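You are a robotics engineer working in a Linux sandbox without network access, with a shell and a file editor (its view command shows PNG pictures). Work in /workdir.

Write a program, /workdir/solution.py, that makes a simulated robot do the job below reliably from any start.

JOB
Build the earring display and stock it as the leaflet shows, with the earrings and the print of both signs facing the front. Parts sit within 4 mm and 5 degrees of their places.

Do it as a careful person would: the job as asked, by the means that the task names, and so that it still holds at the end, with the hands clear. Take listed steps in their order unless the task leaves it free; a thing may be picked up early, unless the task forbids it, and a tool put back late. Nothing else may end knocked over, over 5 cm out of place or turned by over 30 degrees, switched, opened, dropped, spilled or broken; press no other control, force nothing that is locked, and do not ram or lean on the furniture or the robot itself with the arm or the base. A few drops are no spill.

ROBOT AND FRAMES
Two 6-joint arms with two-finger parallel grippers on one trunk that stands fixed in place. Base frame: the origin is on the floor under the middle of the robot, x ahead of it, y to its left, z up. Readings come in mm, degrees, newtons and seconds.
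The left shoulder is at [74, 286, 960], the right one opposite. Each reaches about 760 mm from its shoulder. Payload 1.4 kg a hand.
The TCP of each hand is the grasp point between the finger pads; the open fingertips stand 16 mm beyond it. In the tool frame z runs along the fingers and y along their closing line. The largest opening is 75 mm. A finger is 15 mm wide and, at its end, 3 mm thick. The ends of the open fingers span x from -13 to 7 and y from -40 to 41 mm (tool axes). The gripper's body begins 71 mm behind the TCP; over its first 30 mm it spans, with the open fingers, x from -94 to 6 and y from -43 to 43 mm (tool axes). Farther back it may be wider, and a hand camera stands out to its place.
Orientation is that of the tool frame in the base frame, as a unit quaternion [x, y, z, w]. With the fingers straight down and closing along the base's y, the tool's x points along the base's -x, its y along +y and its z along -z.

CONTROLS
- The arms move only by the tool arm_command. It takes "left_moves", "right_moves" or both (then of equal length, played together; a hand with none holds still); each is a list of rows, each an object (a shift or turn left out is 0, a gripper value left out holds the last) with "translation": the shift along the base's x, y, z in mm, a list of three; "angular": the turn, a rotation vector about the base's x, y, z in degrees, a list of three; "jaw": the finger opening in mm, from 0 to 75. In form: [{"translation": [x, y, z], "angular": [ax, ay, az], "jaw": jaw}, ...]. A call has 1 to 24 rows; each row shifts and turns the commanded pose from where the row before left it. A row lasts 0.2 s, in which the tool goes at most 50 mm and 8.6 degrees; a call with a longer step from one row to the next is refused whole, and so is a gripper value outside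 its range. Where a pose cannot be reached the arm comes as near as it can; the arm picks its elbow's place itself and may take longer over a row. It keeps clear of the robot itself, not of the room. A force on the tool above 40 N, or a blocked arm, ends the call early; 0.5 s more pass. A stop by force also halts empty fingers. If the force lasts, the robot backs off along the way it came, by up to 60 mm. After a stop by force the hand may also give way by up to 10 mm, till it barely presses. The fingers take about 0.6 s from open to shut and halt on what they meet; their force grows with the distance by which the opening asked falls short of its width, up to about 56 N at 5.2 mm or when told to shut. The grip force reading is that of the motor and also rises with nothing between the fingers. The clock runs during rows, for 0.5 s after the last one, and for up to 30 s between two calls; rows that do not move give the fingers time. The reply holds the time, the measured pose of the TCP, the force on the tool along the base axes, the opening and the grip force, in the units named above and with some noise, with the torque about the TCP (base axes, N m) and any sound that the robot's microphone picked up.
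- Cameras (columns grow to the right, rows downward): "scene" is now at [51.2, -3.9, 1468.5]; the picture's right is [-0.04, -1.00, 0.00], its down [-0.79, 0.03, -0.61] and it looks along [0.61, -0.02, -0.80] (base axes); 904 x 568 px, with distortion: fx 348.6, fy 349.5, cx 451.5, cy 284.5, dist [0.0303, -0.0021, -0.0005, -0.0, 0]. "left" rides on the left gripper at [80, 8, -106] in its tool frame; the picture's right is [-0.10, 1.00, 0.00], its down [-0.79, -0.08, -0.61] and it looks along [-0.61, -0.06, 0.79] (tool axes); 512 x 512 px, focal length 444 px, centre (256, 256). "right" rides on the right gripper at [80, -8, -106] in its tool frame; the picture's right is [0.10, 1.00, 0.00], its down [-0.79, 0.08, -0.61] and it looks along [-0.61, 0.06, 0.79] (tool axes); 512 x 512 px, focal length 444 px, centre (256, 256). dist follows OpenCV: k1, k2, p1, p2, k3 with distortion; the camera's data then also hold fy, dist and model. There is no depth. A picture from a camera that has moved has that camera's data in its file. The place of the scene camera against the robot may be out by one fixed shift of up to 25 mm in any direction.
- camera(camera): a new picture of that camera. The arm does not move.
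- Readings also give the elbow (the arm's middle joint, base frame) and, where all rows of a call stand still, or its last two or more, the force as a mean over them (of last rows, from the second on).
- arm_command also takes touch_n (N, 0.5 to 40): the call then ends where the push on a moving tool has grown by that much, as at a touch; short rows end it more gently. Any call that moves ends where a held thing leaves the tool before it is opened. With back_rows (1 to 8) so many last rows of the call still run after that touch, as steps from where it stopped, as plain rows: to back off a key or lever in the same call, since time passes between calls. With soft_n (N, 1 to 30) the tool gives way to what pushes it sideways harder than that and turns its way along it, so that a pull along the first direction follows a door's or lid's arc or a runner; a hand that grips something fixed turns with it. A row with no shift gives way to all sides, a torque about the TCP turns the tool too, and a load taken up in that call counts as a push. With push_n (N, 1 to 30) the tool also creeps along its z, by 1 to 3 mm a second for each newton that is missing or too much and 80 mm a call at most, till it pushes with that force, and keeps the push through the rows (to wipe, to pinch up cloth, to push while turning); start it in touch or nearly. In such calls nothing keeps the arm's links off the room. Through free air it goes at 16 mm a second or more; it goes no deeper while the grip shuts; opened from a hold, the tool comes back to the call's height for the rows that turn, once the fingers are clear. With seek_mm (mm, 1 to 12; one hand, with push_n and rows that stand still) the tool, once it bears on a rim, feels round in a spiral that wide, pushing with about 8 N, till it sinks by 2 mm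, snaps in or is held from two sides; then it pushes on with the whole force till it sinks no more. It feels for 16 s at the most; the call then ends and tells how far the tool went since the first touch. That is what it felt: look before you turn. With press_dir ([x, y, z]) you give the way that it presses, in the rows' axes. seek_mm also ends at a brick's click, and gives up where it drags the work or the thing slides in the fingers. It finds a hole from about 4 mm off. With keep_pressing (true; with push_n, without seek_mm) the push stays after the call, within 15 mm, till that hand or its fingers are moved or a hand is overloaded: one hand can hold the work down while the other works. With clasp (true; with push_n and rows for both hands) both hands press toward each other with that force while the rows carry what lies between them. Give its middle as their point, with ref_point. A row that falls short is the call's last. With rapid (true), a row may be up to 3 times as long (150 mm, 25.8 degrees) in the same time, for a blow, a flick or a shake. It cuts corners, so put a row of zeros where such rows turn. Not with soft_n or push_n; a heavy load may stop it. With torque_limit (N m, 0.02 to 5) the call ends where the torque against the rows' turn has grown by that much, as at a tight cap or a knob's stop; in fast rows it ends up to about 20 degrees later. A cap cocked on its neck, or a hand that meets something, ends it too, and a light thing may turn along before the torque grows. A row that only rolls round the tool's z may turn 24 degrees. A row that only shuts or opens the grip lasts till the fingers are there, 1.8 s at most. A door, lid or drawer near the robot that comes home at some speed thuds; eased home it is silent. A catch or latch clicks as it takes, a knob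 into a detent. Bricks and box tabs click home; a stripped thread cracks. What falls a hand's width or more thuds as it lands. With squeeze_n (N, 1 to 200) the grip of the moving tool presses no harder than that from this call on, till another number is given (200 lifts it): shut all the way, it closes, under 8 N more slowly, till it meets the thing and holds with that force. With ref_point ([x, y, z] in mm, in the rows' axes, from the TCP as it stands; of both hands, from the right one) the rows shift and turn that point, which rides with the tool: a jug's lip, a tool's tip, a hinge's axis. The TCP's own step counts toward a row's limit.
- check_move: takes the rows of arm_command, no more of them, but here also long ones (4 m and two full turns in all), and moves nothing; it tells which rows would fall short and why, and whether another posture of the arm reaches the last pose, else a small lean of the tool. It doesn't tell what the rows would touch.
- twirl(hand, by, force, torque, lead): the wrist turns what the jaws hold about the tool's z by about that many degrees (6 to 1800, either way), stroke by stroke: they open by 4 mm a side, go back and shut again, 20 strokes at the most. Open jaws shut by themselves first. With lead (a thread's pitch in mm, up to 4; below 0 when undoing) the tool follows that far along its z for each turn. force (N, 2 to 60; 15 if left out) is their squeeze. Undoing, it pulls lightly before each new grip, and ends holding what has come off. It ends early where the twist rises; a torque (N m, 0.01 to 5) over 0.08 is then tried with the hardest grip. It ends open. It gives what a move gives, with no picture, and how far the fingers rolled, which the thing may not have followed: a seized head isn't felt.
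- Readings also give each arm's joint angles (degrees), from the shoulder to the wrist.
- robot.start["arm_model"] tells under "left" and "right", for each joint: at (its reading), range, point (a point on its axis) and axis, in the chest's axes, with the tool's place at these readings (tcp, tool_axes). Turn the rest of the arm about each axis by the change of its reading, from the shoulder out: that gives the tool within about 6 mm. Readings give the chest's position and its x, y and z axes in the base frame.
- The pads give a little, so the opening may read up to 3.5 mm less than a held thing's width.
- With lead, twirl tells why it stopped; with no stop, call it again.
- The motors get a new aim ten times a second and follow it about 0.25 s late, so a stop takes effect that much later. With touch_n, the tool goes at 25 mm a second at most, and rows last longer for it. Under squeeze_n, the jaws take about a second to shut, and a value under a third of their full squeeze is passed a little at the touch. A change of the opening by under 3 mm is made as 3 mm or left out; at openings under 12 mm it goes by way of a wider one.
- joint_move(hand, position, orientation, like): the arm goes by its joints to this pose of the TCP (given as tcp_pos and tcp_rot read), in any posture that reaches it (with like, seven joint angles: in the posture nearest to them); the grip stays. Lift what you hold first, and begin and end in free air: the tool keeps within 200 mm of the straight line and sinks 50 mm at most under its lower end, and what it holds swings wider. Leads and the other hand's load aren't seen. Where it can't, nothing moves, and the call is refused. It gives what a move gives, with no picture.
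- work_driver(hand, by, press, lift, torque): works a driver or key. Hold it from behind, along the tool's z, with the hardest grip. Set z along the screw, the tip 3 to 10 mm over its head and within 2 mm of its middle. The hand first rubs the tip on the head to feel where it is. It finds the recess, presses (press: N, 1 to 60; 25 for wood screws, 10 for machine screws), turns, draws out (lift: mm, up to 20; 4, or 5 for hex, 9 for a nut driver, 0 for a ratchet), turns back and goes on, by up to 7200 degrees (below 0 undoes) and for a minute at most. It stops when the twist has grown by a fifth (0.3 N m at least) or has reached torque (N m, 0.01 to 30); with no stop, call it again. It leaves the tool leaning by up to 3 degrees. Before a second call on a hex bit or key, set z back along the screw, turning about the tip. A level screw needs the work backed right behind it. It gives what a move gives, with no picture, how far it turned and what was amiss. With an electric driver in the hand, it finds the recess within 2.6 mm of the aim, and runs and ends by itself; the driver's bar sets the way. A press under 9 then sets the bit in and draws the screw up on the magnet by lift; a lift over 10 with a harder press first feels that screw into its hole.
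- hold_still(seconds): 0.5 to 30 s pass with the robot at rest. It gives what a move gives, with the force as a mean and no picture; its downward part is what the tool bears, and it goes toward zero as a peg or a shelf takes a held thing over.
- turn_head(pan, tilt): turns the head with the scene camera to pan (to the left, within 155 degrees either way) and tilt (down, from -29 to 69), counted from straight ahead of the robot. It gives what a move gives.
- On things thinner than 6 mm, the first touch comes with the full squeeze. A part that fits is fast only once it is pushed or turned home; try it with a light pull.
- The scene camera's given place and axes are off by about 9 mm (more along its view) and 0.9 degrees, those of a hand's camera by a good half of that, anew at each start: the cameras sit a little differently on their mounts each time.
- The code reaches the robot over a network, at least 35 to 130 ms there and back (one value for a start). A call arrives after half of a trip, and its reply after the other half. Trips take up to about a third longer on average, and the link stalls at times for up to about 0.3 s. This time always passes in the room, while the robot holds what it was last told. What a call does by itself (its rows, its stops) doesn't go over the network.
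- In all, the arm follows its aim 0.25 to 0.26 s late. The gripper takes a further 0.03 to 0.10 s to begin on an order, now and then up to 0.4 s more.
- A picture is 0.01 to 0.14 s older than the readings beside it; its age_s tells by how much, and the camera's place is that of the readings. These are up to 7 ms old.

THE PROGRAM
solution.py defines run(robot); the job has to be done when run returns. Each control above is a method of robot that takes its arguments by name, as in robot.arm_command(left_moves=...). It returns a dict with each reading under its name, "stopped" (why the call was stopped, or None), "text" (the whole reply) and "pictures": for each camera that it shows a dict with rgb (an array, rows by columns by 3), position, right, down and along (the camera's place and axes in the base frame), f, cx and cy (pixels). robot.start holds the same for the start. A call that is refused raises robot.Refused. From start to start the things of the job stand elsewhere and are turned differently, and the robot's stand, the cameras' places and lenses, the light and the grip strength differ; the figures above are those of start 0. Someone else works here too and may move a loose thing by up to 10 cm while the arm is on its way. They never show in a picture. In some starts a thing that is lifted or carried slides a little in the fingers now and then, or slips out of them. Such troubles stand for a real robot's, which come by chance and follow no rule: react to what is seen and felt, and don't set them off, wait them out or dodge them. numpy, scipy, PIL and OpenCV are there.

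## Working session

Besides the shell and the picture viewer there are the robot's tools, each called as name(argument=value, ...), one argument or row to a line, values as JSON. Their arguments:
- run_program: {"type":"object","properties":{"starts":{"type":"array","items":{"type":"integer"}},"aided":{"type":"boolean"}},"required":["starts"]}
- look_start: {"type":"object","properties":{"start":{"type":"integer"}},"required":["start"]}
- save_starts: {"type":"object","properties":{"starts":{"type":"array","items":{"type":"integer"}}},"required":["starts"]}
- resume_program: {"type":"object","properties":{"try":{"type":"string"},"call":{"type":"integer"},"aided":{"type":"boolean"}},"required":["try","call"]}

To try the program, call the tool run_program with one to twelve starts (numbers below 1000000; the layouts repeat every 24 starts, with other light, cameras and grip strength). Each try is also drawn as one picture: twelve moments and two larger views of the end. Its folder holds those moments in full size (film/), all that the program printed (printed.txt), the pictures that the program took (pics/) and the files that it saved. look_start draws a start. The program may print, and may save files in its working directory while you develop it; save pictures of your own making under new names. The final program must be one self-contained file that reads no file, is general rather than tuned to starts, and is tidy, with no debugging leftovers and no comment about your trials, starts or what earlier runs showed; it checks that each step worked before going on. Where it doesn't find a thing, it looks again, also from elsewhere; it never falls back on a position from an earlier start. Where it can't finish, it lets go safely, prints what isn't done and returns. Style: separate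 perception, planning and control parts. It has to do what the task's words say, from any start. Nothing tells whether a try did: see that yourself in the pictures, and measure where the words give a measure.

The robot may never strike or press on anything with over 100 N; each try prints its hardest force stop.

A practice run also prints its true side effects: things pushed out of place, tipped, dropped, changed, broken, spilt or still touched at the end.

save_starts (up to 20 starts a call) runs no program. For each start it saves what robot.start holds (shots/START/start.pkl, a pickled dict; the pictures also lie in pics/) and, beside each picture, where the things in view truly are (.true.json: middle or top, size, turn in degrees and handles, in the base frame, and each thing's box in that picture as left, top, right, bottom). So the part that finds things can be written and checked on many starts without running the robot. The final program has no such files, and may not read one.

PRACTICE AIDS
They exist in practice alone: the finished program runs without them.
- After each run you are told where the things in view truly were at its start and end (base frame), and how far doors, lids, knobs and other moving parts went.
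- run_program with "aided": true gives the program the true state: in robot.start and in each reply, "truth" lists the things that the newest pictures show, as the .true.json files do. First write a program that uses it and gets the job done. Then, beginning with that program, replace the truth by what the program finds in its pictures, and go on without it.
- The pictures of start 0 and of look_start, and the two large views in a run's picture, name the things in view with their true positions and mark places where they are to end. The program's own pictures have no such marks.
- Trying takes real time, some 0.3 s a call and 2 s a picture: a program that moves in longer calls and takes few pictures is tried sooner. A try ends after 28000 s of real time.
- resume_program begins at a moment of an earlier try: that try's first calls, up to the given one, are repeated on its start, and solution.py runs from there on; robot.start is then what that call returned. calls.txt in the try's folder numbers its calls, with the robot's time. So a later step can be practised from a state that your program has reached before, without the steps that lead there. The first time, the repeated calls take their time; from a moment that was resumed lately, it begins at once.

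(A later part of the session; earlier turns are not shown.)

```bash
cd /workdir/dev; cat src/j_job.py
```

```text
# ======================================================================================
# The job
# ======================================================================================

HEAD_TURNS = ((0, 54), (-14, 48), (16, 58))
AWKWARD = 12.


class Job:
    """The leaflet's steps in their order.  After a setback the hands draw back and the table is surveyed anew."""

    def __init__(self, robot):
        self.rig = Rig(robot)
        self.belief, self.hands = self.rig.belief, Hands(self.rig)
        self.sliding = Sliding(self.hands)
        self.picture = self.bench = self.rest_home = self.workplace = None
        self.seats, self.drawn = [], False

    def run(self):
        self.rig.park_both()
        self.survey()
        for hand in HANDS:
            self.attempt(self.calibrate, hand)
        self.mark_out()
        self.rest_home = self.belief.spot('card rest')
        colours = self.picture.card_colours()
        self.attempt(self.place_base, seats_in_order(self.belief, colours), tries=7)
        self.seats = seats_in_order(self.belief, colours)
        for seat in self.seats:
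            self.attempt(self.install, seat)
        self.attempt(self.return_rest)
        self.attempt(self.tidy_cards, tries=2)

    def attempt(self, step, *subjects, tries=4):
        for left in reversed(range(tries)):
            try:
                return step(*subjects)
            except Setback as setback:
                print(f'Setback: {setback}.')
                if not left:
                    raise
                self.recover()

    def recover(self):
        for hand in HANDS:
            self.hands.check_hold(hand)
            if self.rig.arms[hand].jaw == 0 and not self.belief.riders(hand):
                self.rig.arms[hand].set_jaw(self.rig.arms[hand].opening + JAW_PLAY)
            self.hands.back_out(hand)
        for hand in HANDS:
            self.hands.park(hand)
        self.survey()

    def survey(self):
        for pan, tilt in HEAD_TURNS:
            self.picture = Survey(self.belief, self.rig.scene(pan, tilt))
            missing = self.picture.locate()
            if not missing:
                return self.bench or self.mark_out()
        raise Setback(f'not found: {", ".join(missing)}')

    def mark_out(self):
        self.bench = self.picture.bench()
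        self.hands.fence = self.bench.fence

    def calibrate(self, hand):
        """Learns where a hand's camera sits from its fingers, and the arm's errors from the things on the table."""
        hands, belief, arm = self.hands, self.belief, self.rig.arms[hand]
        hands.visit(hand, belief.world('base')[:3, 3], ['base'], lambda later: later.sensitivity(hand, 'base'), near=300)
        for jaw in (25, 50, WIDE_OPEN):
            arm.set_jaw(jaw)
            view = self.rig.view(hand)
            belief.adopt(Fit(belief, lambda guess: dots_of_fingers(guess, view)).belief)
        if not hands.look([hand], *LOOSE_THINGS):
            raise Setback(f'the {hand} camera does not find the base')
        hands.say('calibrated', hand, belief.offset[hand], gap(MOUNT[hand], belief.local[hand + ' camera']))
        hands.park(hand)

    def place_base(self, seats):
        """Step 1: the base comes to where both arms reach all its seats, facing the front."""
        belief = self.belief
        for hand in HANDS:
            for name in belief.riders(hand):
                self.hands.lay_down(name, hand, self.parking[name])
        path = slide_path(belief, self.bench, choose_workplace(belief, self.bench, seats))
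        self.hands.say('WORKPLACE', path[0], path[-1], len(path))
        for name in SHELVES:
            if in_the_way(belief, name, belief.spot(name), path) > 0:
                self.set_aside(name, path)
        self.sliding.move_base(path)
        self.workplace = belief.spot('base')

    def set_aside(self, name, path, suits=lambda belief: True):
        """Lays a shelf down elsewhere."""
        hands, belief = self.hands, self.belief
        for spot in parking_spots(belief, self.bench, name, path):
            for spot in (spot, spot + (0, 0, 180)):
                cost, hand, grip = choose_grip(belief, hands.fence, name, [belief.on_table(spot)])
                if np.isfinite(cost) and suits(belief.moved(name, spot)):
                    hands.say('PARK', name, belief.spot(name), spot, hand, cost)
                    self.parking = {name: spot}
                    hands.pick(name, hand, grip)
                    return hands.lay_down(name, hand, spot)
        raise Setback(f'no place to put the {name} aside')

    def grip_cost(self, belief, seat):
        """The cost of the best grip for a seat; a shelf is taken to lie whichever way round suits better."""
        cost = seat.best_grip(belief, self.bench.fence)[0]
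        if seat.kind == 'shelf':
            belief.swap_ends(seat.name)
            other = seat.best_grip(belief, self.bench.fence)[0]
            if other < cost:
                return other
            belief.swap_ends(seat.name)
        return cost

    def install(self, seat):
        """Fetches a part, unless it is in a hand already, and puts it in its seat."""
        hands, belief = self.hands, self.belief
        if belief.parent[seat.name] not in HANDS:
            if not belief.riders('base') and length(stride(belief.spot('base'), self.workplace)) > 20:
                self.place_base(self.seats)
            self.bring_within_reach(seat)
            cost, hand, grip = seat.best_grip(belief, hands.fence)
            if not np.isfinite(cost):
                raise Setback(f'no grip on the {seat.name} is in reach')
            hands.say('INSTALL', seat.name, hand, cost, seat.end, grip[:3, 3], grip[:3, 2])
            hands.pick(seat.name, hand, grip, 0 if seat.holds(belief) else LIFT)
        Fitting(hands, belief.parent[seat.name], seat).run()

    def bring_within_reach(self, seat):
        """Where no one grip suits both a part's place and its seat, the part is moved on the way."""
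        belief = self.belief
        awkward = self.grip_cost(belief, seat) > AWKWARD
        if belief.parent[seat.name] == 'card rest' and not self.drawn and (awkward or seat.name == handle_of_rest(belief)):
            spot = choose_drawn_spot(belief, self.bench, self.seats[-1])
            if length(stride(belief.spot('card rest'), spot)) > 10:
                self.sliding.draw_rest(spot)
            self.drawn, awkward = True, self.grip_cost(belief, seat) > AWKWARD
        if awkward and seat.kind == 'shelf':
            self.set_aside(seat.name, belief.spot('base')[None], lambda later: self.grip_cost(later, seat) < AWKWARD)
            self.grip_cost(belief, seat)
        elif awkward and seat.kind == 'card' and seat is not self.seats[-4] and belief.parent[seat.name] == 'card rest':
            self.hands.say('STAGE')
            self.install(slot_seat(seat.name, self.seats[-4].parent, CARD_X, 0, 11))

    def return_rest(self):
        for _ in range(4):
            back = carry(inverse(flat(self.belief.spot('card rest'))), np.r_[self.rest_home[:2], 0])[1]
            if back < 20:
                return
            self.sliding.push_rest(spot_of(self.belief.world('card rest') @ shift(y=back)))
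        raise Setback('the card rest does not go back')

    def leaning_cards(self):
        """Looks over the cards on the display and names those that do not clearly stand upright."""
        hands, belief, leans = self.hands, self.belief, dict.fromkeys(CARDS)
        for hand in HANDS:
            unclear = [card for card in CARDS if leans[card] is None]
            if unclear:
                unsettle_display(belief, hands.filled, .5)
                later = belief.copy()
                for card in unclear:
                    later.loosen(card, (0, 0, 0, 4, 0, 0))
                hands.visit(hand, np.mean([belief.world(card)[:3, 3] for card in unclear], axis=0) + 30 * Z,
                            steady_family(belief, 'base') + unclear,
                            lambda guess: np.array([guess.sensitivity(card, guess.parent[card])[3] for card in unclear]),
                            belief=later, near=200)
                if hands.look([hand], 'base'):
                    leans.update({card: card_lean(belief, hands.views, card) for card in unclear})
        hands.say('LEANS', [lean and round(float(lean), 1) for lean in leans.values()], [hands.truth(card)[-2:] for card in CARDS])
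        return [card for card in CARDS if leans[card] is None or abs(leans[card]) > LEAN_ALLOWED]

    def tidy_cards(self):
        """The cards have play in their slots, and any touch on the display may tip them; so they are stood up last."""
        for _ in range(7):
            cards = sorted(self.leaning_cards(), key=lambda card: -self.belief.world(card)[2, 3])
            if not any([self.hands.stand_up(card) for card in cards]):
                return
        raise Setback('some cards keep leaning')


def run(robot):
    job = Job(robot)
    try:
        job.run()
    except Setback as setback:
        print(f'The display is not finished: {setback}.')
    job.recover()
```

```bash
cd /workdir/dev; cat src/f_seats.py src/g_control.py
```

```text
# ======================================================================================
# Planning: where each part belongs and how it goes in
# ======================================================================================

class Seat:
    """A part's place, given by where its two lower ends come to rest in what holds it.

    The seat's axes: x along the part, y across it, z up.  Nothing is chamfered, so the part goes in
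    aslant: the end called 'end' (-1 or 1 along x) comes first, with the other one higher by 'rise'.
    """

    def __init__(self, name, ends, depth, rise):
        self.name, self.kind, self.ends, self.depth, self.rise = name, kind_of(name), ends, depth, rise
        self.holders = list(dict.fromkeys(holder for holder, _ in ends))
        self.bridges = len(self.holders) == 2
        self.half = SIDE_X if self.bridges else SHAPES[self.kind].size[:2].max() / 2
        self.axes = turn(Z, 90 if self.kind == 'side' else 0)
        self.parent = 'base' if self.bridges else self.holders[0]
        self.roll = {'shelf': -4, 'header': 3}.get(self.kind, 0)
        self.feels = X + Y if self.kind == 'shelf' else Y
        self.hover, self.end = 7, 1

    def stages(self):
        """The header goes into the sides' notches first; then its own notches go over the sides."""
        if self.kind != 'header':
            return [self]
        halving = Seat(self.name, [(holder, point - HALVING_DEPTH * Z) for holder, point in self.ends], HALVING_DEPTH, 5)
        halving.feels, halving.hover, halving.roll, halving.end = X, 4, 0, self.end
        return [self, halving]

    def frame(self, belief):
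        a, b = (carry(belief.world(holder), np.array(point)) for holder, point in self.ends)
        x = (b - a) / length(b - a)
        y = np.cross(Z, x) / length(np.cross(Z, x))
        return pose((a + b) / 2, np.c_[x, y, np.cross(x, y)])

    def part(self, belief):
        """The part's pose in the seat's axes."""
        return inverse(self.frame(belief)) @ belief.world(self.name) @ self.axes

    def placed(self, belief, part=np.eye(4)):
        """The part's pose in the room, from its pose in the seat's axes."""
        return self.frame(belief) @ part @ self.axes.T

    def tip(self, end):
        return X * self.half * end

    def miss(self, belief, end):
        """How far one end of the part is from its place."""
        holder, point = self.ends[end > 0]
        way = carry(belief.world(self.name) @ self.axes, self.tip(end)) - carry(belief.world(holder), np.array(point))
        return way @ self.frame(belief)[:3, :3]

    def caught(self, belief, end):
        along, across, height = self.miss(belief, end)
        return abs(along) < 20 and abs(across) < 2.5 and -15 < height < self.depth - 2.5

    def holds(self, belief):
        return self.caught(belief, -1) and self.caught(belief, 1)

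    def possible(self, belief):
        """No end can lie deeper than its place, nor below the rim unless it is in line."""
        misses = [self.miss(belief, end) for end in (-1, 1)]
        return all(z > -2.5 and (z > self.depth - 4 or abs(y) < 3.5) for _, y, z in misses if self.kind != 'header')

    def home(self, belief, end):
        """Where one end of the part belongs, in the seat's axes; leaning holders shift it a little."""
        holder, point = self.ends[end > 0]
        return carry(inverse(self.frame(belief)) @ belief.world(holder), np.array(point)) - self.tip(end)

    def slanted(self, end, place, other_y, other_z, roll=0):
        """A pose in the seat's axes, given the shift of one end and the other end's y and z."""
        yaw, pitch = np.degrees(end * (place[1:] - np.array([other_y, other_z])) / 2 / self.half)
        return pose(place + self.tip(end)) @ turn(Z, yaw) @ turn(Y, -pitch) @ turn(X, roll) @ pose(-self.tip(end))

    def landing(self, end):
        """Where an end is set down: off its place to the side from which an edge of it catches."""
        return self.feels * (end, 1, 0) * {'shelf': 2.2, 'header': 1.5}[self.kind] if self.bridges else -X * end * 7.

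    def approach(self, height):
        place = self.landing(self.end) + Z * (self.depth + height)
        return self.slanted(self.end, place, place[1], place[2] + self.rise, self.roll)

    def goals(self, belief):
        return np.array([self.placed(belief, self.approach(25)), self.placed(belief, self.approach(-4)),
                         self.stages()[-1].placed(belief)])

    def best_grip(self, belief, fence):
        """The cost, hand and grip for putting the part in; also settles which end goes in first."""
        choices = []
        for self.end in (-1, 1):
            toe = carry(self.axes, self.tip(self.end))
            choices.append((*choose_grip(belief, fence, self.name, self.goals(belief), toe), self.end))
        *choice, self.end = min(choices, key=lambda choice: choice[0])
        return choice

    def sensitivity(self, belief):
        """How the two ends' misses change with the state."""
        return np.vstack([(transfer(self.axes @ pose(self.tip(end))) @ belief.sensitivity(self.name, holder))[:3]
                          for end, (holder, _) in zip((-1, 1), self.ends)])

    def concern(self, belief):
        return self.sensitivity(belief) * np.c_[[1 if self.bridges else .6, 1, .7] * 2]

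    def bind(self, belief):
        """Takes in that both ends of the part lie in their places, up to their play."""
        belief.take_in(self.sensitivity(belief), -np.r_[self.miss(belief, -1), self.miss(belief, 1)], (.7, 1, .4) * 2)


def slot_seat(name, holder, x, y, rise):
    kind = kind_of(name)
    along = (Y if kind == 'side' else X) * SHAPES[kind].size[:2].max() / 2
    middle = np.array([x, y, shape_of(holder).size[2] - SLOT_DEPTH[kind]])
    return Seat(name, [(holder, middle - along), (holder, middle + along)], SLOT_DEPTH[kind], rise)


def shelf_seat(name, level):
    return Seat(name, [(side, (0, TENON_Y[level], STEP_TOP[level])) for side in SIDES], TENON_HEIGHT, 20)


def seats_in_order(belief, colours):
    """The leaflet's steps.  The farthest shelf gets the easiest seat, and the cards go in from the top row down."""
    shelves = sorted(SHELVES, key=lambda name: -belief.spot(name)[0])
    seats = [slot_seat(SIDES[way > 0], 'base', way * SIDE_X, SIDE_Y, 18) for way in (1, -1)]
    seats += [shelf_seat(name, level) for level, name in enumerate(shelves)]
    cards = list(CARDS)
    for level, way in itertools.product((2, 1, 0), (1, -1)):
        cards.remove(card := next(name for name in cards if colours[name] == STOCK[level][way > 0]))
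        seats.append(slot_seat(card, shelves[level], way * CARD_X, 0, 11))
    notches = [(side, (0, NOTCH_Y, NOTCH_FLOOR)) for side in SIDES]
    return seats + [slot_seat('price', 'base', 0, PRICE_Y, 12), Seat('header', notches, POST_TOP - NOTCH_FLOOR, 14)]
# ======================================================================================
# Control: the arms
# ======================================================================================

JOINT_STIFFNESS = np.array([80, 80, 80, 20, 10, 10.]) * 1000 * RAD
FRICTION_LEAD = np.array([.3, .75, .55, .45, .3, .35])
WEIGHT_LEAD = np.array([0, -.25, .1, .05, 0, 0])


def friction_scale(hand, q):
    """The shoulder's friction grows with the weight that it bears."""
    return np.array([1, .33 + 1.55 * max(sag(hand, q)[1], .1), 1, 1, 1, 1])


class Arm:
    """One soft arm.  Each joint trails its aim by a dead band, which is learnt and led."""

    def __init__(self, rig, hand):
        self.rig, self.hand, self.belief = rig, hand, rig.belief
        self.command, self.sure = rig.tool_reading[hand], True
        self.lead = {way: WEIGHT_LEAD + way * FRICTION_LEAD for way in (1, -1)}
        self.way, self.turning_point = np.zeros(6), self.belief.read[hand]
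        self.jaw = WIDE_OPEN

    @property
    def joints(self):
        return self.belief.true_joints(self.hand)

    @property
    def frame(self):
        """The tool's pose by the joint model alone; goals for the tool are given in these terms."""
        return tool_pose(self.hand, self.joints)

    @property
    def opening(self):
        return self.belief.opening[self.hand]

    def posture_for(self, tool):
        return joints_for(self.hand, tool @ inverse(self.belief.local[self.hand]))

    def aims(self, postures, lead):
        """Motor aims that bring the joints through these true postures."""
        middle, half = (self.lead[1] + self.lead[-1]) / 2, (self.lead[1] - self.lead[-1]) / 2
        aims = []
        for wanted in self.belief.as_read(self.hand, np.array(postures)):
            turned = np.abs(wanted - self.turning_point) > .08
            self.way = np.where(turned, np.sign(wanted - self.turning_point), self.way)
            self.turning_point = np.where(turned, wanted - .07 * self.way, self.turning_point)
            aims.append(wanted + (middle + self.way * lead * (half + BACKLASH)) * friction_scale(self.hand, wanted))
        return np.array(aims)

    def rows(self, aims):
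        rows = []
        for aim in aims:
            target = tool_pose(self.hand, within_limits(self.hand, aim, JOINT_LOW - (1, 1, 4, 1, 1, 1), JOINT_HIGH + 1))
            way = target[:3, 3] - self.command[:3, 3]
            angle = Rotation.from_matrix(target[:3, :3] @ self.command[:3, :3].T).as_rotvec(degrees=True)
            parts = int(max(length(way) / 49, length(angle) / 8.5)) + 1
            rows += [{'translation': (way / parts).tolist(), 'angular': (angle / parts).tolist()}] * parts
            self.command = target
        return rows

    def move(self, postures, free=True):
        before = self.belief.read[self.hand]
        self.rig.run({self.hand: self.rows(self.aims(postures, 1))})
        if free and self.sure:
            self.learn_lead(before)
        elif free:
            q = self.belief.read[self.hand]
            lead = np.where(self.way > 0, self.lead[1], self.lead[-1]) * friction_scale(self.hand, q)
            self.command, self.sure = tool_pose(self.hand, q + lead), True

    def bear(self, tools, loads, point):
        """Moves through tool poses in touch with something, exerting loads (force, torque) at a point of the tool."""
        postures = self.posture_for(np.array(tools))
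        points = carry(np.array(tools) @ inverse(self.belief.world(self.hand)), point[None])[:, 0]
        torques = [leverage(self.hand, q, at)[:, :len(load)] @ load for q, at, load in zip(postures, points, loads)]
        aims, pull = self.aims(postures, 1), torques / JOINT_STIFFNESS
        for _ in range(5):
            pull[room_to_body(self.hand, aims + pull, self.opening) < 8] *= .8
        self.rig.run({self.hand: self.rows(aims + pull)})
        self.belief.strain(self.hand, points[-1])

    def learn_lead(self, before):
        q = self.belief.read[self.hand]
        trail = (joints_for(self.hand, self.command) - q) / friction_scale(self.hand, q)
        for way in (1, -1):
            surprise = np.clip(trail - self.lead[way], -.8, .8)
            telling = (self.way == way) & ((way * (q - before) > .15) | (way * surprise > 0))
            self.lead[way] = self.lead[way] + .6 * surprise * telling
            self.lead[-way] = self.lead[-way] + .25 * surprise * telling * (way * (q - before) > .15)
        middle = (self.lead[1] + self.lead[-1]) / 2
        half = np.clip((self.lead[1] - self.lead[-1]) / 2, .1, 2 * FRICTION_LEAD)
        self.lead = {1: middle + half, -1: middle - half}

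    def follow(self, path, pace=38.):
        """Goes through the postures of a route, easing into each."""
        postures, q = [], self.joints
        for goal in path:
            places = tool_pose(self.hand, np.linspace(q, goal, 9))
            steps = [gap(a, b) for a, b in zip(places, places[1:])]
            count = int(8 * max(max(length(s[:3]) / pace, length(s[3:]) / (pace / 5.4)) for s in steps)) + 1
            share = np.r_[.4, np.ones(count - 1), .45, .15].cumsum()
            postures += [q + (goal - q) * s for s in share / share[-1]]
            q = goal
        self.move(postures)

    def glide(self, tool, pace=6., **how):
        """Moves the tool in a straight line."""
        here = self.belief.world(self.hand)
        change = gap(here, tool)
        steps = int(max(length(change[:3]) / pace, length(change[3:]) / (pace / 3))) + 1
        self.move(self.posture_for(between(here, tool, steps)), **how)

    def settle(self, tool, point, allowed, tries=6):
        """Closes in on a tool pose until the error at a point is within what is allowed, in that point's axes."""
        for attempt in range(tries + 1):
            now = self.belief.world(self.hand)
            held = inverse(tool) @ point
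            error = gap(now @ held, point) / allowed
            if np.abs(error).max() < 1 or attempt == tries:
                return np.abs(error).max()
            J = transfer(self.belief.local[self.hand] @ held) @ jacobian(self.hand, self.joints) / np.c_[allowed]
            wanted = error - np.clip(error, -.3, .3) * (np.abs(error) < .6)
            step = np.linalg.solve(J.T @ J + np.eye(6) * .6, J.T @ wanted)
            self.turning_point = self.belief.read[self.hand]
            self.move([self.joints + step])

    def swing(self, way):
        """Moves the fingertips a little way, slowly and with the wrist alone.  Its dead band is not led."""
        levers = leverage(self.hand, self.joints, carry(self.frame, TIP * Z))[3:5, :3] @ way * RAD
        step = np.r_[0, 0, 0, levers * (way @ way) / (levers @ levers), 0]
        shares = np.linspace(0, 1, int(length(way) / .6) + 4)[1:]
        self.rig.run({self.hand: self.rows(joints_for(self.hand, self.command) + np.outer(shares, step))})
        self.way, self.turning_point = np.where(step == 0, self.way, np.sign(step)), self.belief.read[self.hand]

    def relax(self):
        """Takes the motors' pull off whatever the hand touches."""
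        self.rig.run({self.hand: self.rows(self.aims([self.joints], 0))})
        self.way, self.turning_point = np.zeros(6), self.belief.read[self.hand]

    def set_jaw(self, jaw, squeeze=200):
        self.jaw = jaw
        self.rig.run({self.hand: [{'jaw': float(jaw)}]}, squeeze_n=squeeze)

    def start_over(self, sure):
        """A stop sets the command to the reading.  After rows that fell short, that is only a first guess."""
        self.command, self.sure = self.rig.tool_reading[self.hand], sure
        self.way, self.turning_point = np.zeros(6), self.belief.read[self.hand]


class Rig:
    """The link to the robot: sends rows, takes in readings and pictures."""

    def __init__(self, robot):
        self.robot, self.belief = robot, Belief()
        self.tool_reading, self.force, self.grip_force = {}, {}, {}
        self.take(robot.start)
        self.arms = {hand: Arm(self, hand) for hand in HANDS}

    def take(self, reply):
        for hand in HANDS:
            angles, sign = reply[f'{hand}_joint angles'], SIGN[hand]
            q = np.array([-sign * angles[0], angles[1], angles[3], angles[4], sign * (angles[5] - 90), -sign * angles[6]])
            T = pose(reply[f'{hand}_tcp_pos'], Rotation.from_quat(reply[f'{hand}_tcp_rot']).as_matrix())
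            # The tool's place is read more finely than the joints.
            q = q + np.linalg.pinv(jacobian(hand, q)[:3], 1e-2) @ gap(tool_pose(hand, q), T)[:3]
            self.belief.set_joints(hand, q)
            self.belief.opening[hand] = reply[f'{hand}_opening']
            self.tool_reading[hand], self.force[hand] = T, np.array(reply[f'{hand}_force'])
            self.grip_force[hand] = reply[f'{hand}_gripper_force']

    def run(self, rows, **options):
        count = max(map(len, rows.values()))
        rows = {hand: some + [{}] * (count - len(some)) for hand, some in rows.items()}
        for first in range(0, count, 24):
            reply = self.robot.arm_command(**{f'{hand}_moves': some[first:first + 24] for hand, some in rows.items()},
                                           **options)
            self.take(reply)
            if reply['stopped'] or 'out of reach' in reply['text']:
                for hand in rows:
                    self.arms[hand].start_over(sure=bool(reply['stopped']))
                why = reply['stopped'] or 'a pose is out of reach'
                raise (Blocked if 'blocked' in why else Slipped if 'left the tool' in why else Setback)(why)

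    def park_both(self):
        """Takes the arms from where they start, high over the table, out of the scene camera's view."""
        for hand in HANDS:
            self.arms[hand].follow([PARKED[hand]])

    def scene(self, pan, tilt):
        self.robot.turn_head(pan=pan, tilt=tilt)
        return self.robot.camera(camera='scene')['pictures']['scene']

    def view(self, hand):
        return View(self.belief, hand, self.robot.camera(camera=hand)['pictures'][hand]['rgb'])
```

```bash
cd /workdir/dev; cat src/d_vision.py; cat rec.py dv.py build.py ed.py
```

```text
# ======================================================================================
# Perception: fitting the models' edges to a picture
# ======================================================================================

class View:
    """What a camera takes in from where it is believed to be; the picture may be still to come."""

    def __init__(self, belief, camera, rgb=None, focal=FOCAL, centre=(255.5, 255.5), size=(PIXELS, PIXELS)):
        self.camera, self.frame = camera, f'{camera} camera'
        self.focal, self.centre, self.size = focal, np.array(centre), np.array(size)
        self.image = None if rgb is None else cv2.GaussianBlur(rgb.astype(np.float32), (0, 0), .6)
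        self.mask = self.robot_mask(belief)

    def project(self, points):
        return points[..., :2] / np.maximum(points[..., 2:], 4) * self.focal + self.centre

    def robot_mask(self, belief):
        """Where the robot's own arms are in the way."""
        mask = np.zeros(self.size[::-1], np.uint8)
        for hand in HANDS:
            to_camera = belief.relative(hand, self.frame)
            doubt = belief.spread(hand, self.frame)[:3].max()
            for hull in hand_hulls(belief.opening[hand]):
                points = carry(to_camera, hull)
                if points[:, 2].min() > 0 or hand == self.camera:
                    outline = cv2.convexHull(self.project(points).astype(np.int32))
                    margin = 4 + min(25, 1.5 * doubt * self.focal / max(points[:, 2].mean(), 60))
                    cv2.fillConvexPoly(mask, outline, 1)
                    cv2.polylines(mask, [outline], True, 1, int(2 * margin))
            if hand != self.camera:
                links, radii = arm_balls(hand, belief.true_joints(hand))
                centres = np.vstack([carry(to_camera, HAND_BALLS[:, :3]), carry(inverse(belief.world(self.frame)), links)])
                for centre, radius in zip(centres, np.r_[HAND_BALLS[:, 3], radii] + min(doubt, 15)):
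                    if centre[2] > radius:
                        cv2.circle(mask, self.project(centre).astype(int), int(radius * self.focal / centre[2]), 1, -1)
        return mask > 0

    def shows(self, points):
        pixels = self.project(points)
        inside = (points[:, 2] > 20) & (pixels > 4).all(1) & (pixels < self.size - 5).all(1)
        inside[inside] = ~self.mask[tuple(pixels[inside, ::-1].astype(int).T)]
        return inside


class Dots:
    """Dots on model edges as some views should show them, and how each moves across its edge with the state."""

    def __init__(self, pieces):
        """A piece: view, owner, pose in the camera, its sensitivity, points, tangents, ways to the bright side, edges."""
        columns = []
        for number, (view, owner, T, sensitivity, points, tangents, bright, edges) in enumerate(pieces):
            seen = carry(T, points)
            pixels = view.project(seen)
            along = view.project(carry(T, points + .1 * tangents)) - pixels
            normal = along[:, ::-1] * (-1, 1) / length(along)[:, None]
            polarity = np.sign(((view.project(carry(T, points + .1 * bright)) - pixels) * normal).sum(1))
            scale = view.focal / seen[:, 2:]
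            by_shift = np.c_[normal, -(normal * seen[:, :2]).sum(1) / seen[:, 2]] * scale @ T[:3, :3]
            by_state = np.c_[by_shift, np.cross(points, by_shift) * RAD] @ sensitivity
            columns.append((np.full(len(points), view.camera), np.full(len(points), owner), pixels, normal, polarity,
                            by_state, scale[:, 0], edges + 1000 * number))
        self.views = list(dict.fromkeys(piece[0] for piece in pieces))
        self.camera, self.owner, self.pixels, self.normal, self.polarity, self.by_state, scale, edges = \
            (np.concatenate(column) for column in zip(*columns))
        _, self.edge, counts = np.unique(edges, return_inverse=True, return_counts=True)
        self.fellows = counts[self.edge]
        self.vote = np.minimum(1, np.sqrt(4 / self.fellows))
        self.weight = 1 / (.35 ** 2 + (.1 * scale) ** 2) / np.maximum(1, self.fellows / 3)

    def peaks(self, reach):
        shown = [(view, self.camera == view.camera) for view in self.views]
        found = [edge_peaks(view.image, self.pixels[own], self.normal[own], self.polarity[own], reach)
                 for view, own in shown if own.any()]
        return [np.concatenate(column) for column in zip(*found)]


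def dots_of_things(belief, views, names):
    pieces = []
    for view in views:
        to_things = {name: belief.relative(view.frame, name) for name in belief.things()}
        for name in names:
            shape, T = shape_of(name), inverse(to_things[name])
            to_eye = to_things[name][:3, 3] - shape.points
            to_eye /= length(to_eye)[:, None]
            facing, other_facing = (to_eye * shape.face).sum(1), (to_eye * shape.other_face).sum(1)
            crease = (facing > 0) & (other_facing > 0)
            on_top = shape.face[:, 2] > .5
            chosen = np.flatnonzero((np.maximum(facing, other_facing) > .03) & (on_top | ~crease)
                                    & (np.abs((to_eye * shape.tangent).sum(1)) < .97)
                                    & view.shows(carry(T, shape.points)))
            for other, to_other in to_things.items():
                lifted = shape.points[chosen] + .2 * (shape.face[chosen] + shape.other_face[chosen])
                hidden = shape_of(other).hides(to_other[:3, 3], carry(to_other @ T, lifted))
                chosen = chosen[~hidden]
            shaded = (facing > 0) & on_top & (crease | shape.rim)
            pieces.append((view, name, T, belief.sensitivity(name, view.frame), shape.points[chosen],
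                           shape.tangent[chosen], -(shape.other_face * shaded[:, None])[chosen], shape.edge[chosen]))
    return Dots(pieces)


FINGER_OUTLINE = np.array([[6.8, 25.2, -55.4], [6.6, 7.5, -12.6], [6.5, 2.65, 15], [5.6, .2, 15],
                           [-5.4, -.2, 13.7], [-32.4, .9, -16]])


def dots_of_fingers(belief, view):
    """The outline of the camera's own dark fingers against the table."""
    hand, pieces = view.camera, []
    edges = np.repeat(np.arange(5), (14, 10, 2, 3, 14))
    along = np.concatenate([np.linspace(0, 1, count + 2)[1:-1] for count in np.bincount(edges)])
    T = belief.relative(hand, view.frame)
    for outline, way in zip(finger_pair(FINGER_OUTLINE, belief.opening[hand]), (1, -1)):
        tangents = np.diff(outline, axis=0)[edges]
        points = outline[edges] + along[:, None] * tangents
        tangents /= length(tangents)[:, None]
        outward = way * np.cross(points - inverse(T)[:3, 3], tangents)
        chosen = (np.abs(view.project(carry(T, points)) - view.centre) < view.size / 2 - 5).all(1)
        pieces.append((view, hand, T, belief.sensitivity(hand, view.frame), points[chosen], tangents[chosen],
                       (outward / length(outward)[:, None])[chosen], edges[chosen]))
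    return Dots(pieces)


def edge_peaks(image, pixels, normal, polarity, reach):
    """The strongest picture edges along each dot's normal: offsets in pixels and strengths from 0 to 1."""
    steps = np.arange(-reach - 1, reach + 1.01, .5)
    line = pixels[:, None] + normal[:, None] * steps[:, None]
    aside = (normal[:, ::-1] * (-1, 1))[:, None]
    profile = np.mean([cv2.remap(image, (line + k * aside).astype(np.float32), None, cv2.INTER_LINEAR,
                                 borderMode=cv2.BORDER_REPLICATE) for k in (-2, -.7, .7, 2)], axis=0)
    rise, colour = profile[:, 2:] - profile[:, :-2], profile[:, 1:-1]
    light, light_rise = colour.mean(2), rise.mean(2)
    hue_rise = rise - colour * (light_rise / (light + 1))[..., None]
    slope = np.sqrt(light_rise ** 2 + 2 * (hue_rise ** 2).sum(2))
    before, here, after = slope[:, :-2], slope[:, 1:-1], slope[:, 2:]
    peak = (here >= after) & (here > before) & (light_rise[:, 1:-1] * polarity[:, None] >= 0)
    clearness = (here / (light[:, 1:-1] + 40)) ** 2
    strength = peak * clearness / (clearness + .045 ** 2)
    offset = steps[2:-2] + peak * .25 * (after - before) / np.maximum(2 * here - after - before, 1e-6)
    # The camera's tone curve draws an edge toward its dark side.
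    contrast = np.pad((light[:, 4:] - light[:, :-4]) / (light[:, 4:] + light[:, :-4] + 20), ((0, 0), (1, 1)), 'edge')
    offset += .31 * contrast + .12 * np.tanh(10 * contrast)
    best = np.argsort(-strength, axis=1)[:, :3 + reach // 8]
    return np.take_along_axis(offset, best, 1), np.take_along_axis(strength, best, 1)


def search_change(moves, spots, offset, strength, beam=120):
    """The change of state that puts most dots on picture edges.

    A beam search: one dot after another is paired with each picture edge near it, or with none.
    Each pairing narrows the guess, and guesses are ranked by how well all dots could still fit.
    """
    some = np.argsort(RANDOM.exponential(size=len(moves)) / spots.vote)[:220]
    moves, offset, strength = moves[some], offset[some].astype(np.float32), strength[some].astype(np.float32)
    sizes, ways = np.linalg.eigh(moves.T @ moves / len(moves))
    ways = ways.T[-np.clip((sizes > .15 ** 2).sum(), 1, 16):]
    moves = (moves @ ways.T).astype(np.float32)
    pairs = (moves[:, :, None] * moves[:, None]).reshape(len(moves), -1)
    mean, cov = np.zeros((1, len(ways)), np.float32), np.eye(len(ways), dtype=np.float32)[None]
    # A dot is a good one to pair if its neighbours on the same edge see picture edges at the same offsets.
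    alike = np.exp(-.5 * (offset[:, None, :, None] - offset[None, :, None]) ** 2 / 2) * strength[None, :, None]
    fellows = spots.edge[some][:, None] == spots.edge[some]
    backing = strength * (alike.max(3) * fellows[..., None]).sum(1) / (1 + fellows.sum(1))[:, None]
    fresh = np.ones(len(moves))
    for _ in range(2 * len(ways) + 4):
        variance = cov.reshape(len(cov), -1) @ pairs.T
        appeal = np.sqrt(variance[:20].mean(0)) * backing.max(1) * fresh
        k = appeal.argmax()
        if variance[:20, k].mean() < .5:
            break
        fresh[fellows[k]] *= .5
        fresh[k] = 0
        spread = variance[:, k] + .5
        gain = cov @ moves[k] / spread[:, None]
        miss = offset[k] - (mean @ moves[k])[:, None]
        guess, peak = np.nonzero((miss ** 2 < 12 * spread[:, None]) & (strength[k] > .15) & (spread[:, None] > 1.2))
        narrowed = cov - gain[:, :, None] * gain[:, None] * spread[:, None, None]
        mean = np.concatenate([mean, mean[guess] + gain[guess] * miss[guess, peak][:, None]])
        cov = np.concatenate([cov, narrowed[guess]])
        variance = (cov.reshape(len(cov), -1) @ pairs.T).clip(0)[..., None] + 1
        fit = strength * np.exp(-.5 * (offset - (mean @ moves.T)[..., None]) ** 2 / variance) / variance ** .25
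        merit = fit.max(2).mean(1) - .002 * (mean ** 2).sum(1)
        best = np.argsort(-merit)[:beam]
        mean, cov = mean[best], cov[best]
    return mean[0] @ ways


class Fit:
    """The belief corrected by pictures, and for each thing how many of its dots lie on picture edges."""

    def __init__(self, belief, dots_in):
        self.belief, self.found, self.expected, self.surprise = belief, {}, {}, 0
        root = belief.cov_root()
        state, trial = np.zeros(root.shape[1]), belief
        for narrowing in (1, .15, 0):
            spots = dots_in(trial)
            if len(spots.owner) < 6:
                return
            moves = spots.by_state @ root
            doubt = narrowing * np.percentile(length(moves), 80)
            offset, strength = spots.peaks(int(np.clip(3 + 3 * doubt, 4, 120)))
            step = narrowing * search_change(narrowing * moves, spots, offset, strength) if doubt > .8 else 0 * state
            for blur in (1.5, 1, .7, .7):
                miss = offset - (moves @ step)[:, None]
                trust = strength * np.exp(-.5 * (miss / blur) ** 2)
                miss, trust = miss[np.arange(len(miss)), trust.argmax(1)], trust.max(1)
                # An edge that shows only here and there is more likely chance.
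                weight = spots.weight * trust * np.minimum(1, 2 * np.bincount(spots.edge, trust)[spots.edge] / spots.fellows)
                information = moves.T * weight @ moves + np.eye(len(state))
                step = step + np.linalg.solve(information, moves.T @ (weight * miss) - state - step)
            state = state + step
            trial = belief.changed(root @ state)
        trial.cov = root @ np.linalg.solve(information, root.T)
        self.belief, self.spots, self.trust, self.surprise = trial, spots, trust, length(state)
        for name in set(spots.owner):
            votes = spots.vote * (spots.owner == name)
            self.found[name], self.expected[name] = votes @ trust, votes.sum()

    def share(self, name=None):
        """The part of the expected dots that was found, of one thing or of all."""
        names = [name] if name else self.found
        return sum(self.found.get(n, 0) for n in names) / (2 + sum(self.expected.get(n, 0) for n in names))

    def merit(self):
        shares = [self.share(name) for name in self.found if self.expected[name] > 12]
        return (2 * self.share() + min(shares, default=self.share())) / 3


def loosened(belief, names, freedom):
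    """The belief with more doubt about some poses, each in the ways that it can move."""
    trial = belief.copy()
    for name in names:
        if name in HANDS:
            trial.loosen(name, freedom * TOOL_SPREAD)
        elif belief.parent[name] in HANDS:
            trial.allow_slip(name, 1.5 * freedom)
        elif belief.parent[name] == 'table':
            trial.loosen(name, freedom * lying(1.5, .6))
        else:
            trial.loosen(name, 2 * freedom * np.array(SHIFTINESS[kind_of(name)]))
    return trial


def best_fit(belief, views, names, loose=(), plausible=lambda belief: True):
    """Fits the named things.  If they match poorly, the loose poses get more freedom: all at once, then one by one."""
    def fitted(trial, names):
        fit = Fit(trial, lambda guess: dots_of_things(guess, views, names))
        if not plausible(fit.belief):
            fit.found.clear()
        return fit

    best = fitted(belief, names)
    for freedom in (1, 2.5, 0, 2.5):
        if best.merit() < .64:
            fit = fitted(loosened(belief, loose, freedom), names)
            best = fit if fit.merit() > best.merit() + .03 else best
    for name in loose:
        if best.share() > .35 and best.expected.get(name, 0) > 12 and best.share(name) < .66:
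            alone = fitted(loosened(best.belief, [name], 4), [name])
            if alone.share() > best.share(name) + .06:
                best = max(best, fitted(loosened(alone.belief, loose, .3), names), key=Fit.merit)
    return best


def upright(belief, card, lean=0):
    """A card's pose in its shelf; it may lean to the front by an angle."""
    depth = SLOT_DEPTH['card']
    place = shift(np.sign(belief.local[card][0, 3]) * CARD_X, 0, SHAPES['shelf'].size[2] - depth)
    return place @ turn_about(depth / 2 * Z, X, lean)


def card_lean(belief, views, card):
    """How far a card leans to the front in its slot, which the belief takes in.  None if the pictures do not tell."""
    results, spread = [], [.7, .3, .3, .7, .2, .5]
    for lean in np.linspace(-CARD_LEAN, CARD_LEAN, 7):
        trial = belief.copy()
        trial.put(card, belief.parent[card], upright(belief, card, lean), spread)
        fit = Fit(trial, lambda guess: dots_of_things(guess, views, [card]))
        results.append((fit.share() - .01 * fit.surprise ** 2, gap(upright(belief, card), fit.belief.local[card])[3]))
    share, lean = max(results)
    if share < max([.35] + [rival for rival, other in results if abs(other - lean) > 3.2]) + .1:
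        return None
    belief.put(card, belief.parent[card], upright(belief, card, lean), spread)
    return lean - LEAN_BIAS
import base64,zlib
class Recorder:
    def __init__(s,robot,n=0): s.r=robot; s.start=robot.start; s.Refused=robot.Refused; s.log=[]; s.n=n; s.truth=robot.start.get('truth'); s.t=robot.start.get('time',0)
    def __getattr__(s,name):
        def call(**kw):
            r=getattr(s.r,name)(**kw); s.n+=1; s.t=r.get('time',s.t)
            if r.get('truth') is not None: s.truth=r['truth']
            for c,p in r.get('pictures',{}).items(): cv2.imwrite('raw%04d_%s.png'%(s.n,c),np.ascontiguousarray(p['rgb'][:,:,::-1]))
            s.log.append((s.n,name,kw,{k:({c:{a:b for a,b in p.items() if a!='rgb'} for c,p in v.items()} if k=='pictures' else v) for k,v in r.items()})); return r
        return call
    def save(s): pickle.dump(s.log,open('log.pkl','wb'))
def true_of(rob,kind): return [(t['centre'],t['yaw'],t['tilt']) for k,t in truth_list(rob.truth) if k==kind]
def fmt(a): return ' '.join(('%.2f'%x if isinstance(x,float) else np.array2string(x,precision=1,separator=',').replace(' ','') if isinstance(x,np.ndarray) else str(x)) for x in a)
_LOG=open('say.txt','w'); _print=print
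def _log(*a): _print(*a,file=_LOG,flush=True)
def print(*a): _log(*a); _print(*a)
def _say(self,*a): _log(self.rig.robot.n,fmt(a))
def _note(self,views,fit,subjects,good):
    n=self.rig.robot.n; t='%.2f s%.1f %s %s'%(fit.share(),fit.surprise,' '.join('%s=%.2f/%d'%(k,fit.share(k),fit.expected.get(k,0)) for k in subjects),'' if good else 'BAD')
    (not good) and _log(n,'  look',t); cv2.imwrite('fit%04d.jpg'%n,np.hstack([draw_fit(v,[fit],1.5,'%d %s %s'%(n,v.camera,t)) for v in views])[:,:,::-1]); pickle.dump(dict(self.belief.__dict__,cov=self.belief.cov.astype(np.float32)),open('b%04d.pkl'%n,'wb')); pickle.dump((subjects,list(fit.expected),fit.share(),len(views)),open('n%04d.pkl'%n,'wb'))
Hands.say=_say; Hands.note=_note
def _truth(self,name):
    rob=self.rig.robot; c=[t for k,t in truth_list(rob.truth or []) if k==kind_of(name)]
    if not c: return '-'
    p=carry(self.belief.world(name),shape_of(name).middle); t=min(c,key=lambda t:length(p-t['centre']))
    return 'T%s/%d/%d'%(str([int(v) for v in t['centre']]).replace(' ',''),t['yaw'],t['tilt']) if length(p-t['centre'])<30 else '-'
Hands.truth=_truth
def _snote(self,name,best,spots): _log('   search',name,'%.2f'%best.share() if best else None,best.belief.spot(name).round() if best else '')
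Survey.note=_snote
_run=run
def run(robot):
    robot=Recorder(robot)
    try: _run(robot)
    finally: robot.save(); _log('end t=%.0f'%robot.t)
# development helpers (not part of the program)
import pickle,sys,time,os
np.set_printoptions(precision=2,suppress=True,linewidth=200)
TRUE_NAME={'display base':'base','stepped side':'side','display shelf':'shelf','header sign':'header','price sign':'price','card rest':'card rest','slotted rest':'side rest'}
def truth_list(T):
    T=T['things'] if isinstance(T,dict) else T
    return [('card' if 'earring card' in t['name'] else TRUE_NAME[t['name']],t) for t in T if 'earring card' in t['name'] or t['name'] in TRUE_NAME]
def from_truth(belief,T,noise=0,spread=(5,1.5)):
    L=truth_list(T); P=lambda t:flat((*t['centre'][:2],t['yaw'])); of=lambda k:[t for a,t in L if a==k]
    nz=lambda:nudge(RANDOM.normal(0,1,6)*[1,1,0,0,0,.2]*noise)
    for t in of('base'): belief.put('base','table',P(t)@nz(),lying(*spread))
    for i,t in enumerate(of('shelf')): belief.put('shelf %d'%(i+1),'table',P(t)@nz(),lying(*spread))
    s=of('side')
    if len(s)==2: belief.put('side rest','table',flat((*np.mean([t['centre'][:2] for t in s],0),s[0]['yaw']))@nz(),lying(*spread))
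    for t in of('header'):
        c=of('card'); belief.put('card rest','table',flat((*np.mean([k['centre'][:2] for k in c],0),t['yaw']))@shift(0,70.5)@nz(),lying(*spread))
    for n,r,l in SUPPLY:
        if r in belief.parent: belief.put(n,r,l,[.3,.6,.1,.1,.6,.2] if kind_of(n)=='side' else [.6,.3,.1,1.5,.1,.4])
def draw_fit(view,fits,k=1.5,text=''):
    im=cv2.resize(view.image.clip(0,255).astype(np.uint8),None,fx=k,fy=k,interpolation=cv2.INTER_CUBIC)
    m=cv2.resize(view.mask.astype(np.uint8),im.shape[1::-1]); cv2.drawContours(im,cv2.findContours(m,cv2.RETR_LIST,cv2.CHAIN_APPROX_SIMPLE)[0],-1,(80,80,255),1)
    for f in fits:
        if not hasattr(f,'spots'): continue
        for u,t in zip(f.spots.pixels[f.spots.camera==view.camera],f.trust[f.spots.camera==view.camera]): cv2.circle(im,tuple(((u+.5)*k-.5).round().astype(int)),1,(0,255,0) if t>.3 else (255,0,0),-1 if k>1.9 else 0)
    if view.camera!='scene': im=im[::-1,::-1].copy()
    for i,t in enumerate(text.split('\n')): cv2.putText(im,t,(4,14+14*i),0,.45,(255,255,0),1)
    return im
def save_sheet(ims,cols,out='/tmp/s.png'):
    h=max(i.shape[0] for i in ims); w=max(i.shape[1] for i in ims); ims=[np.pad(i,((0,h-i.shape[0]),(0,w-i.shape[1]),(0,0))) for i in ims]; ims+=[ims[0]*0]*(-len(ims)%cols)
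    cv2.imwrite(out,np.vstack([np.hstack(ims[i:i+cols]) for i in range(0,len(ims),cols)])[:,:,::-1])
import sys,glob,os,base64,zlib
d=os.path.dirname(os.path.abspath(__file__))
s='\n\n'.join(open(f).read() for f in sorted(glob.glob(d+'/src/*.py')))
open(d+'/lib.py','w').write(s+'\n\n'+open(d+'/dv.py').read())
def part(f): return 'RESUME=%r\n'%base64.b64encode(zlib.compress(open(f,'rb').read())) if f.endswith('.pkl') else open(d+'/'+f).read()
if len(sys.argv)>1: open(d+'/../solution.py','w').write('\n\n'.join([s]+[part(f) for f in sys.argv[1:] if f!='final']))
def sub(f,a,b,c=1):
    f=[n for n in __import__('glob').glob('/workdir/dev/src/'+f+'*')][0]
    s=open(f).read(); assert a in s,(f,a); assert c!=1 or s.count(a)==1,('many',f,a); open(f,'w').write(s.replace(a,b))
```

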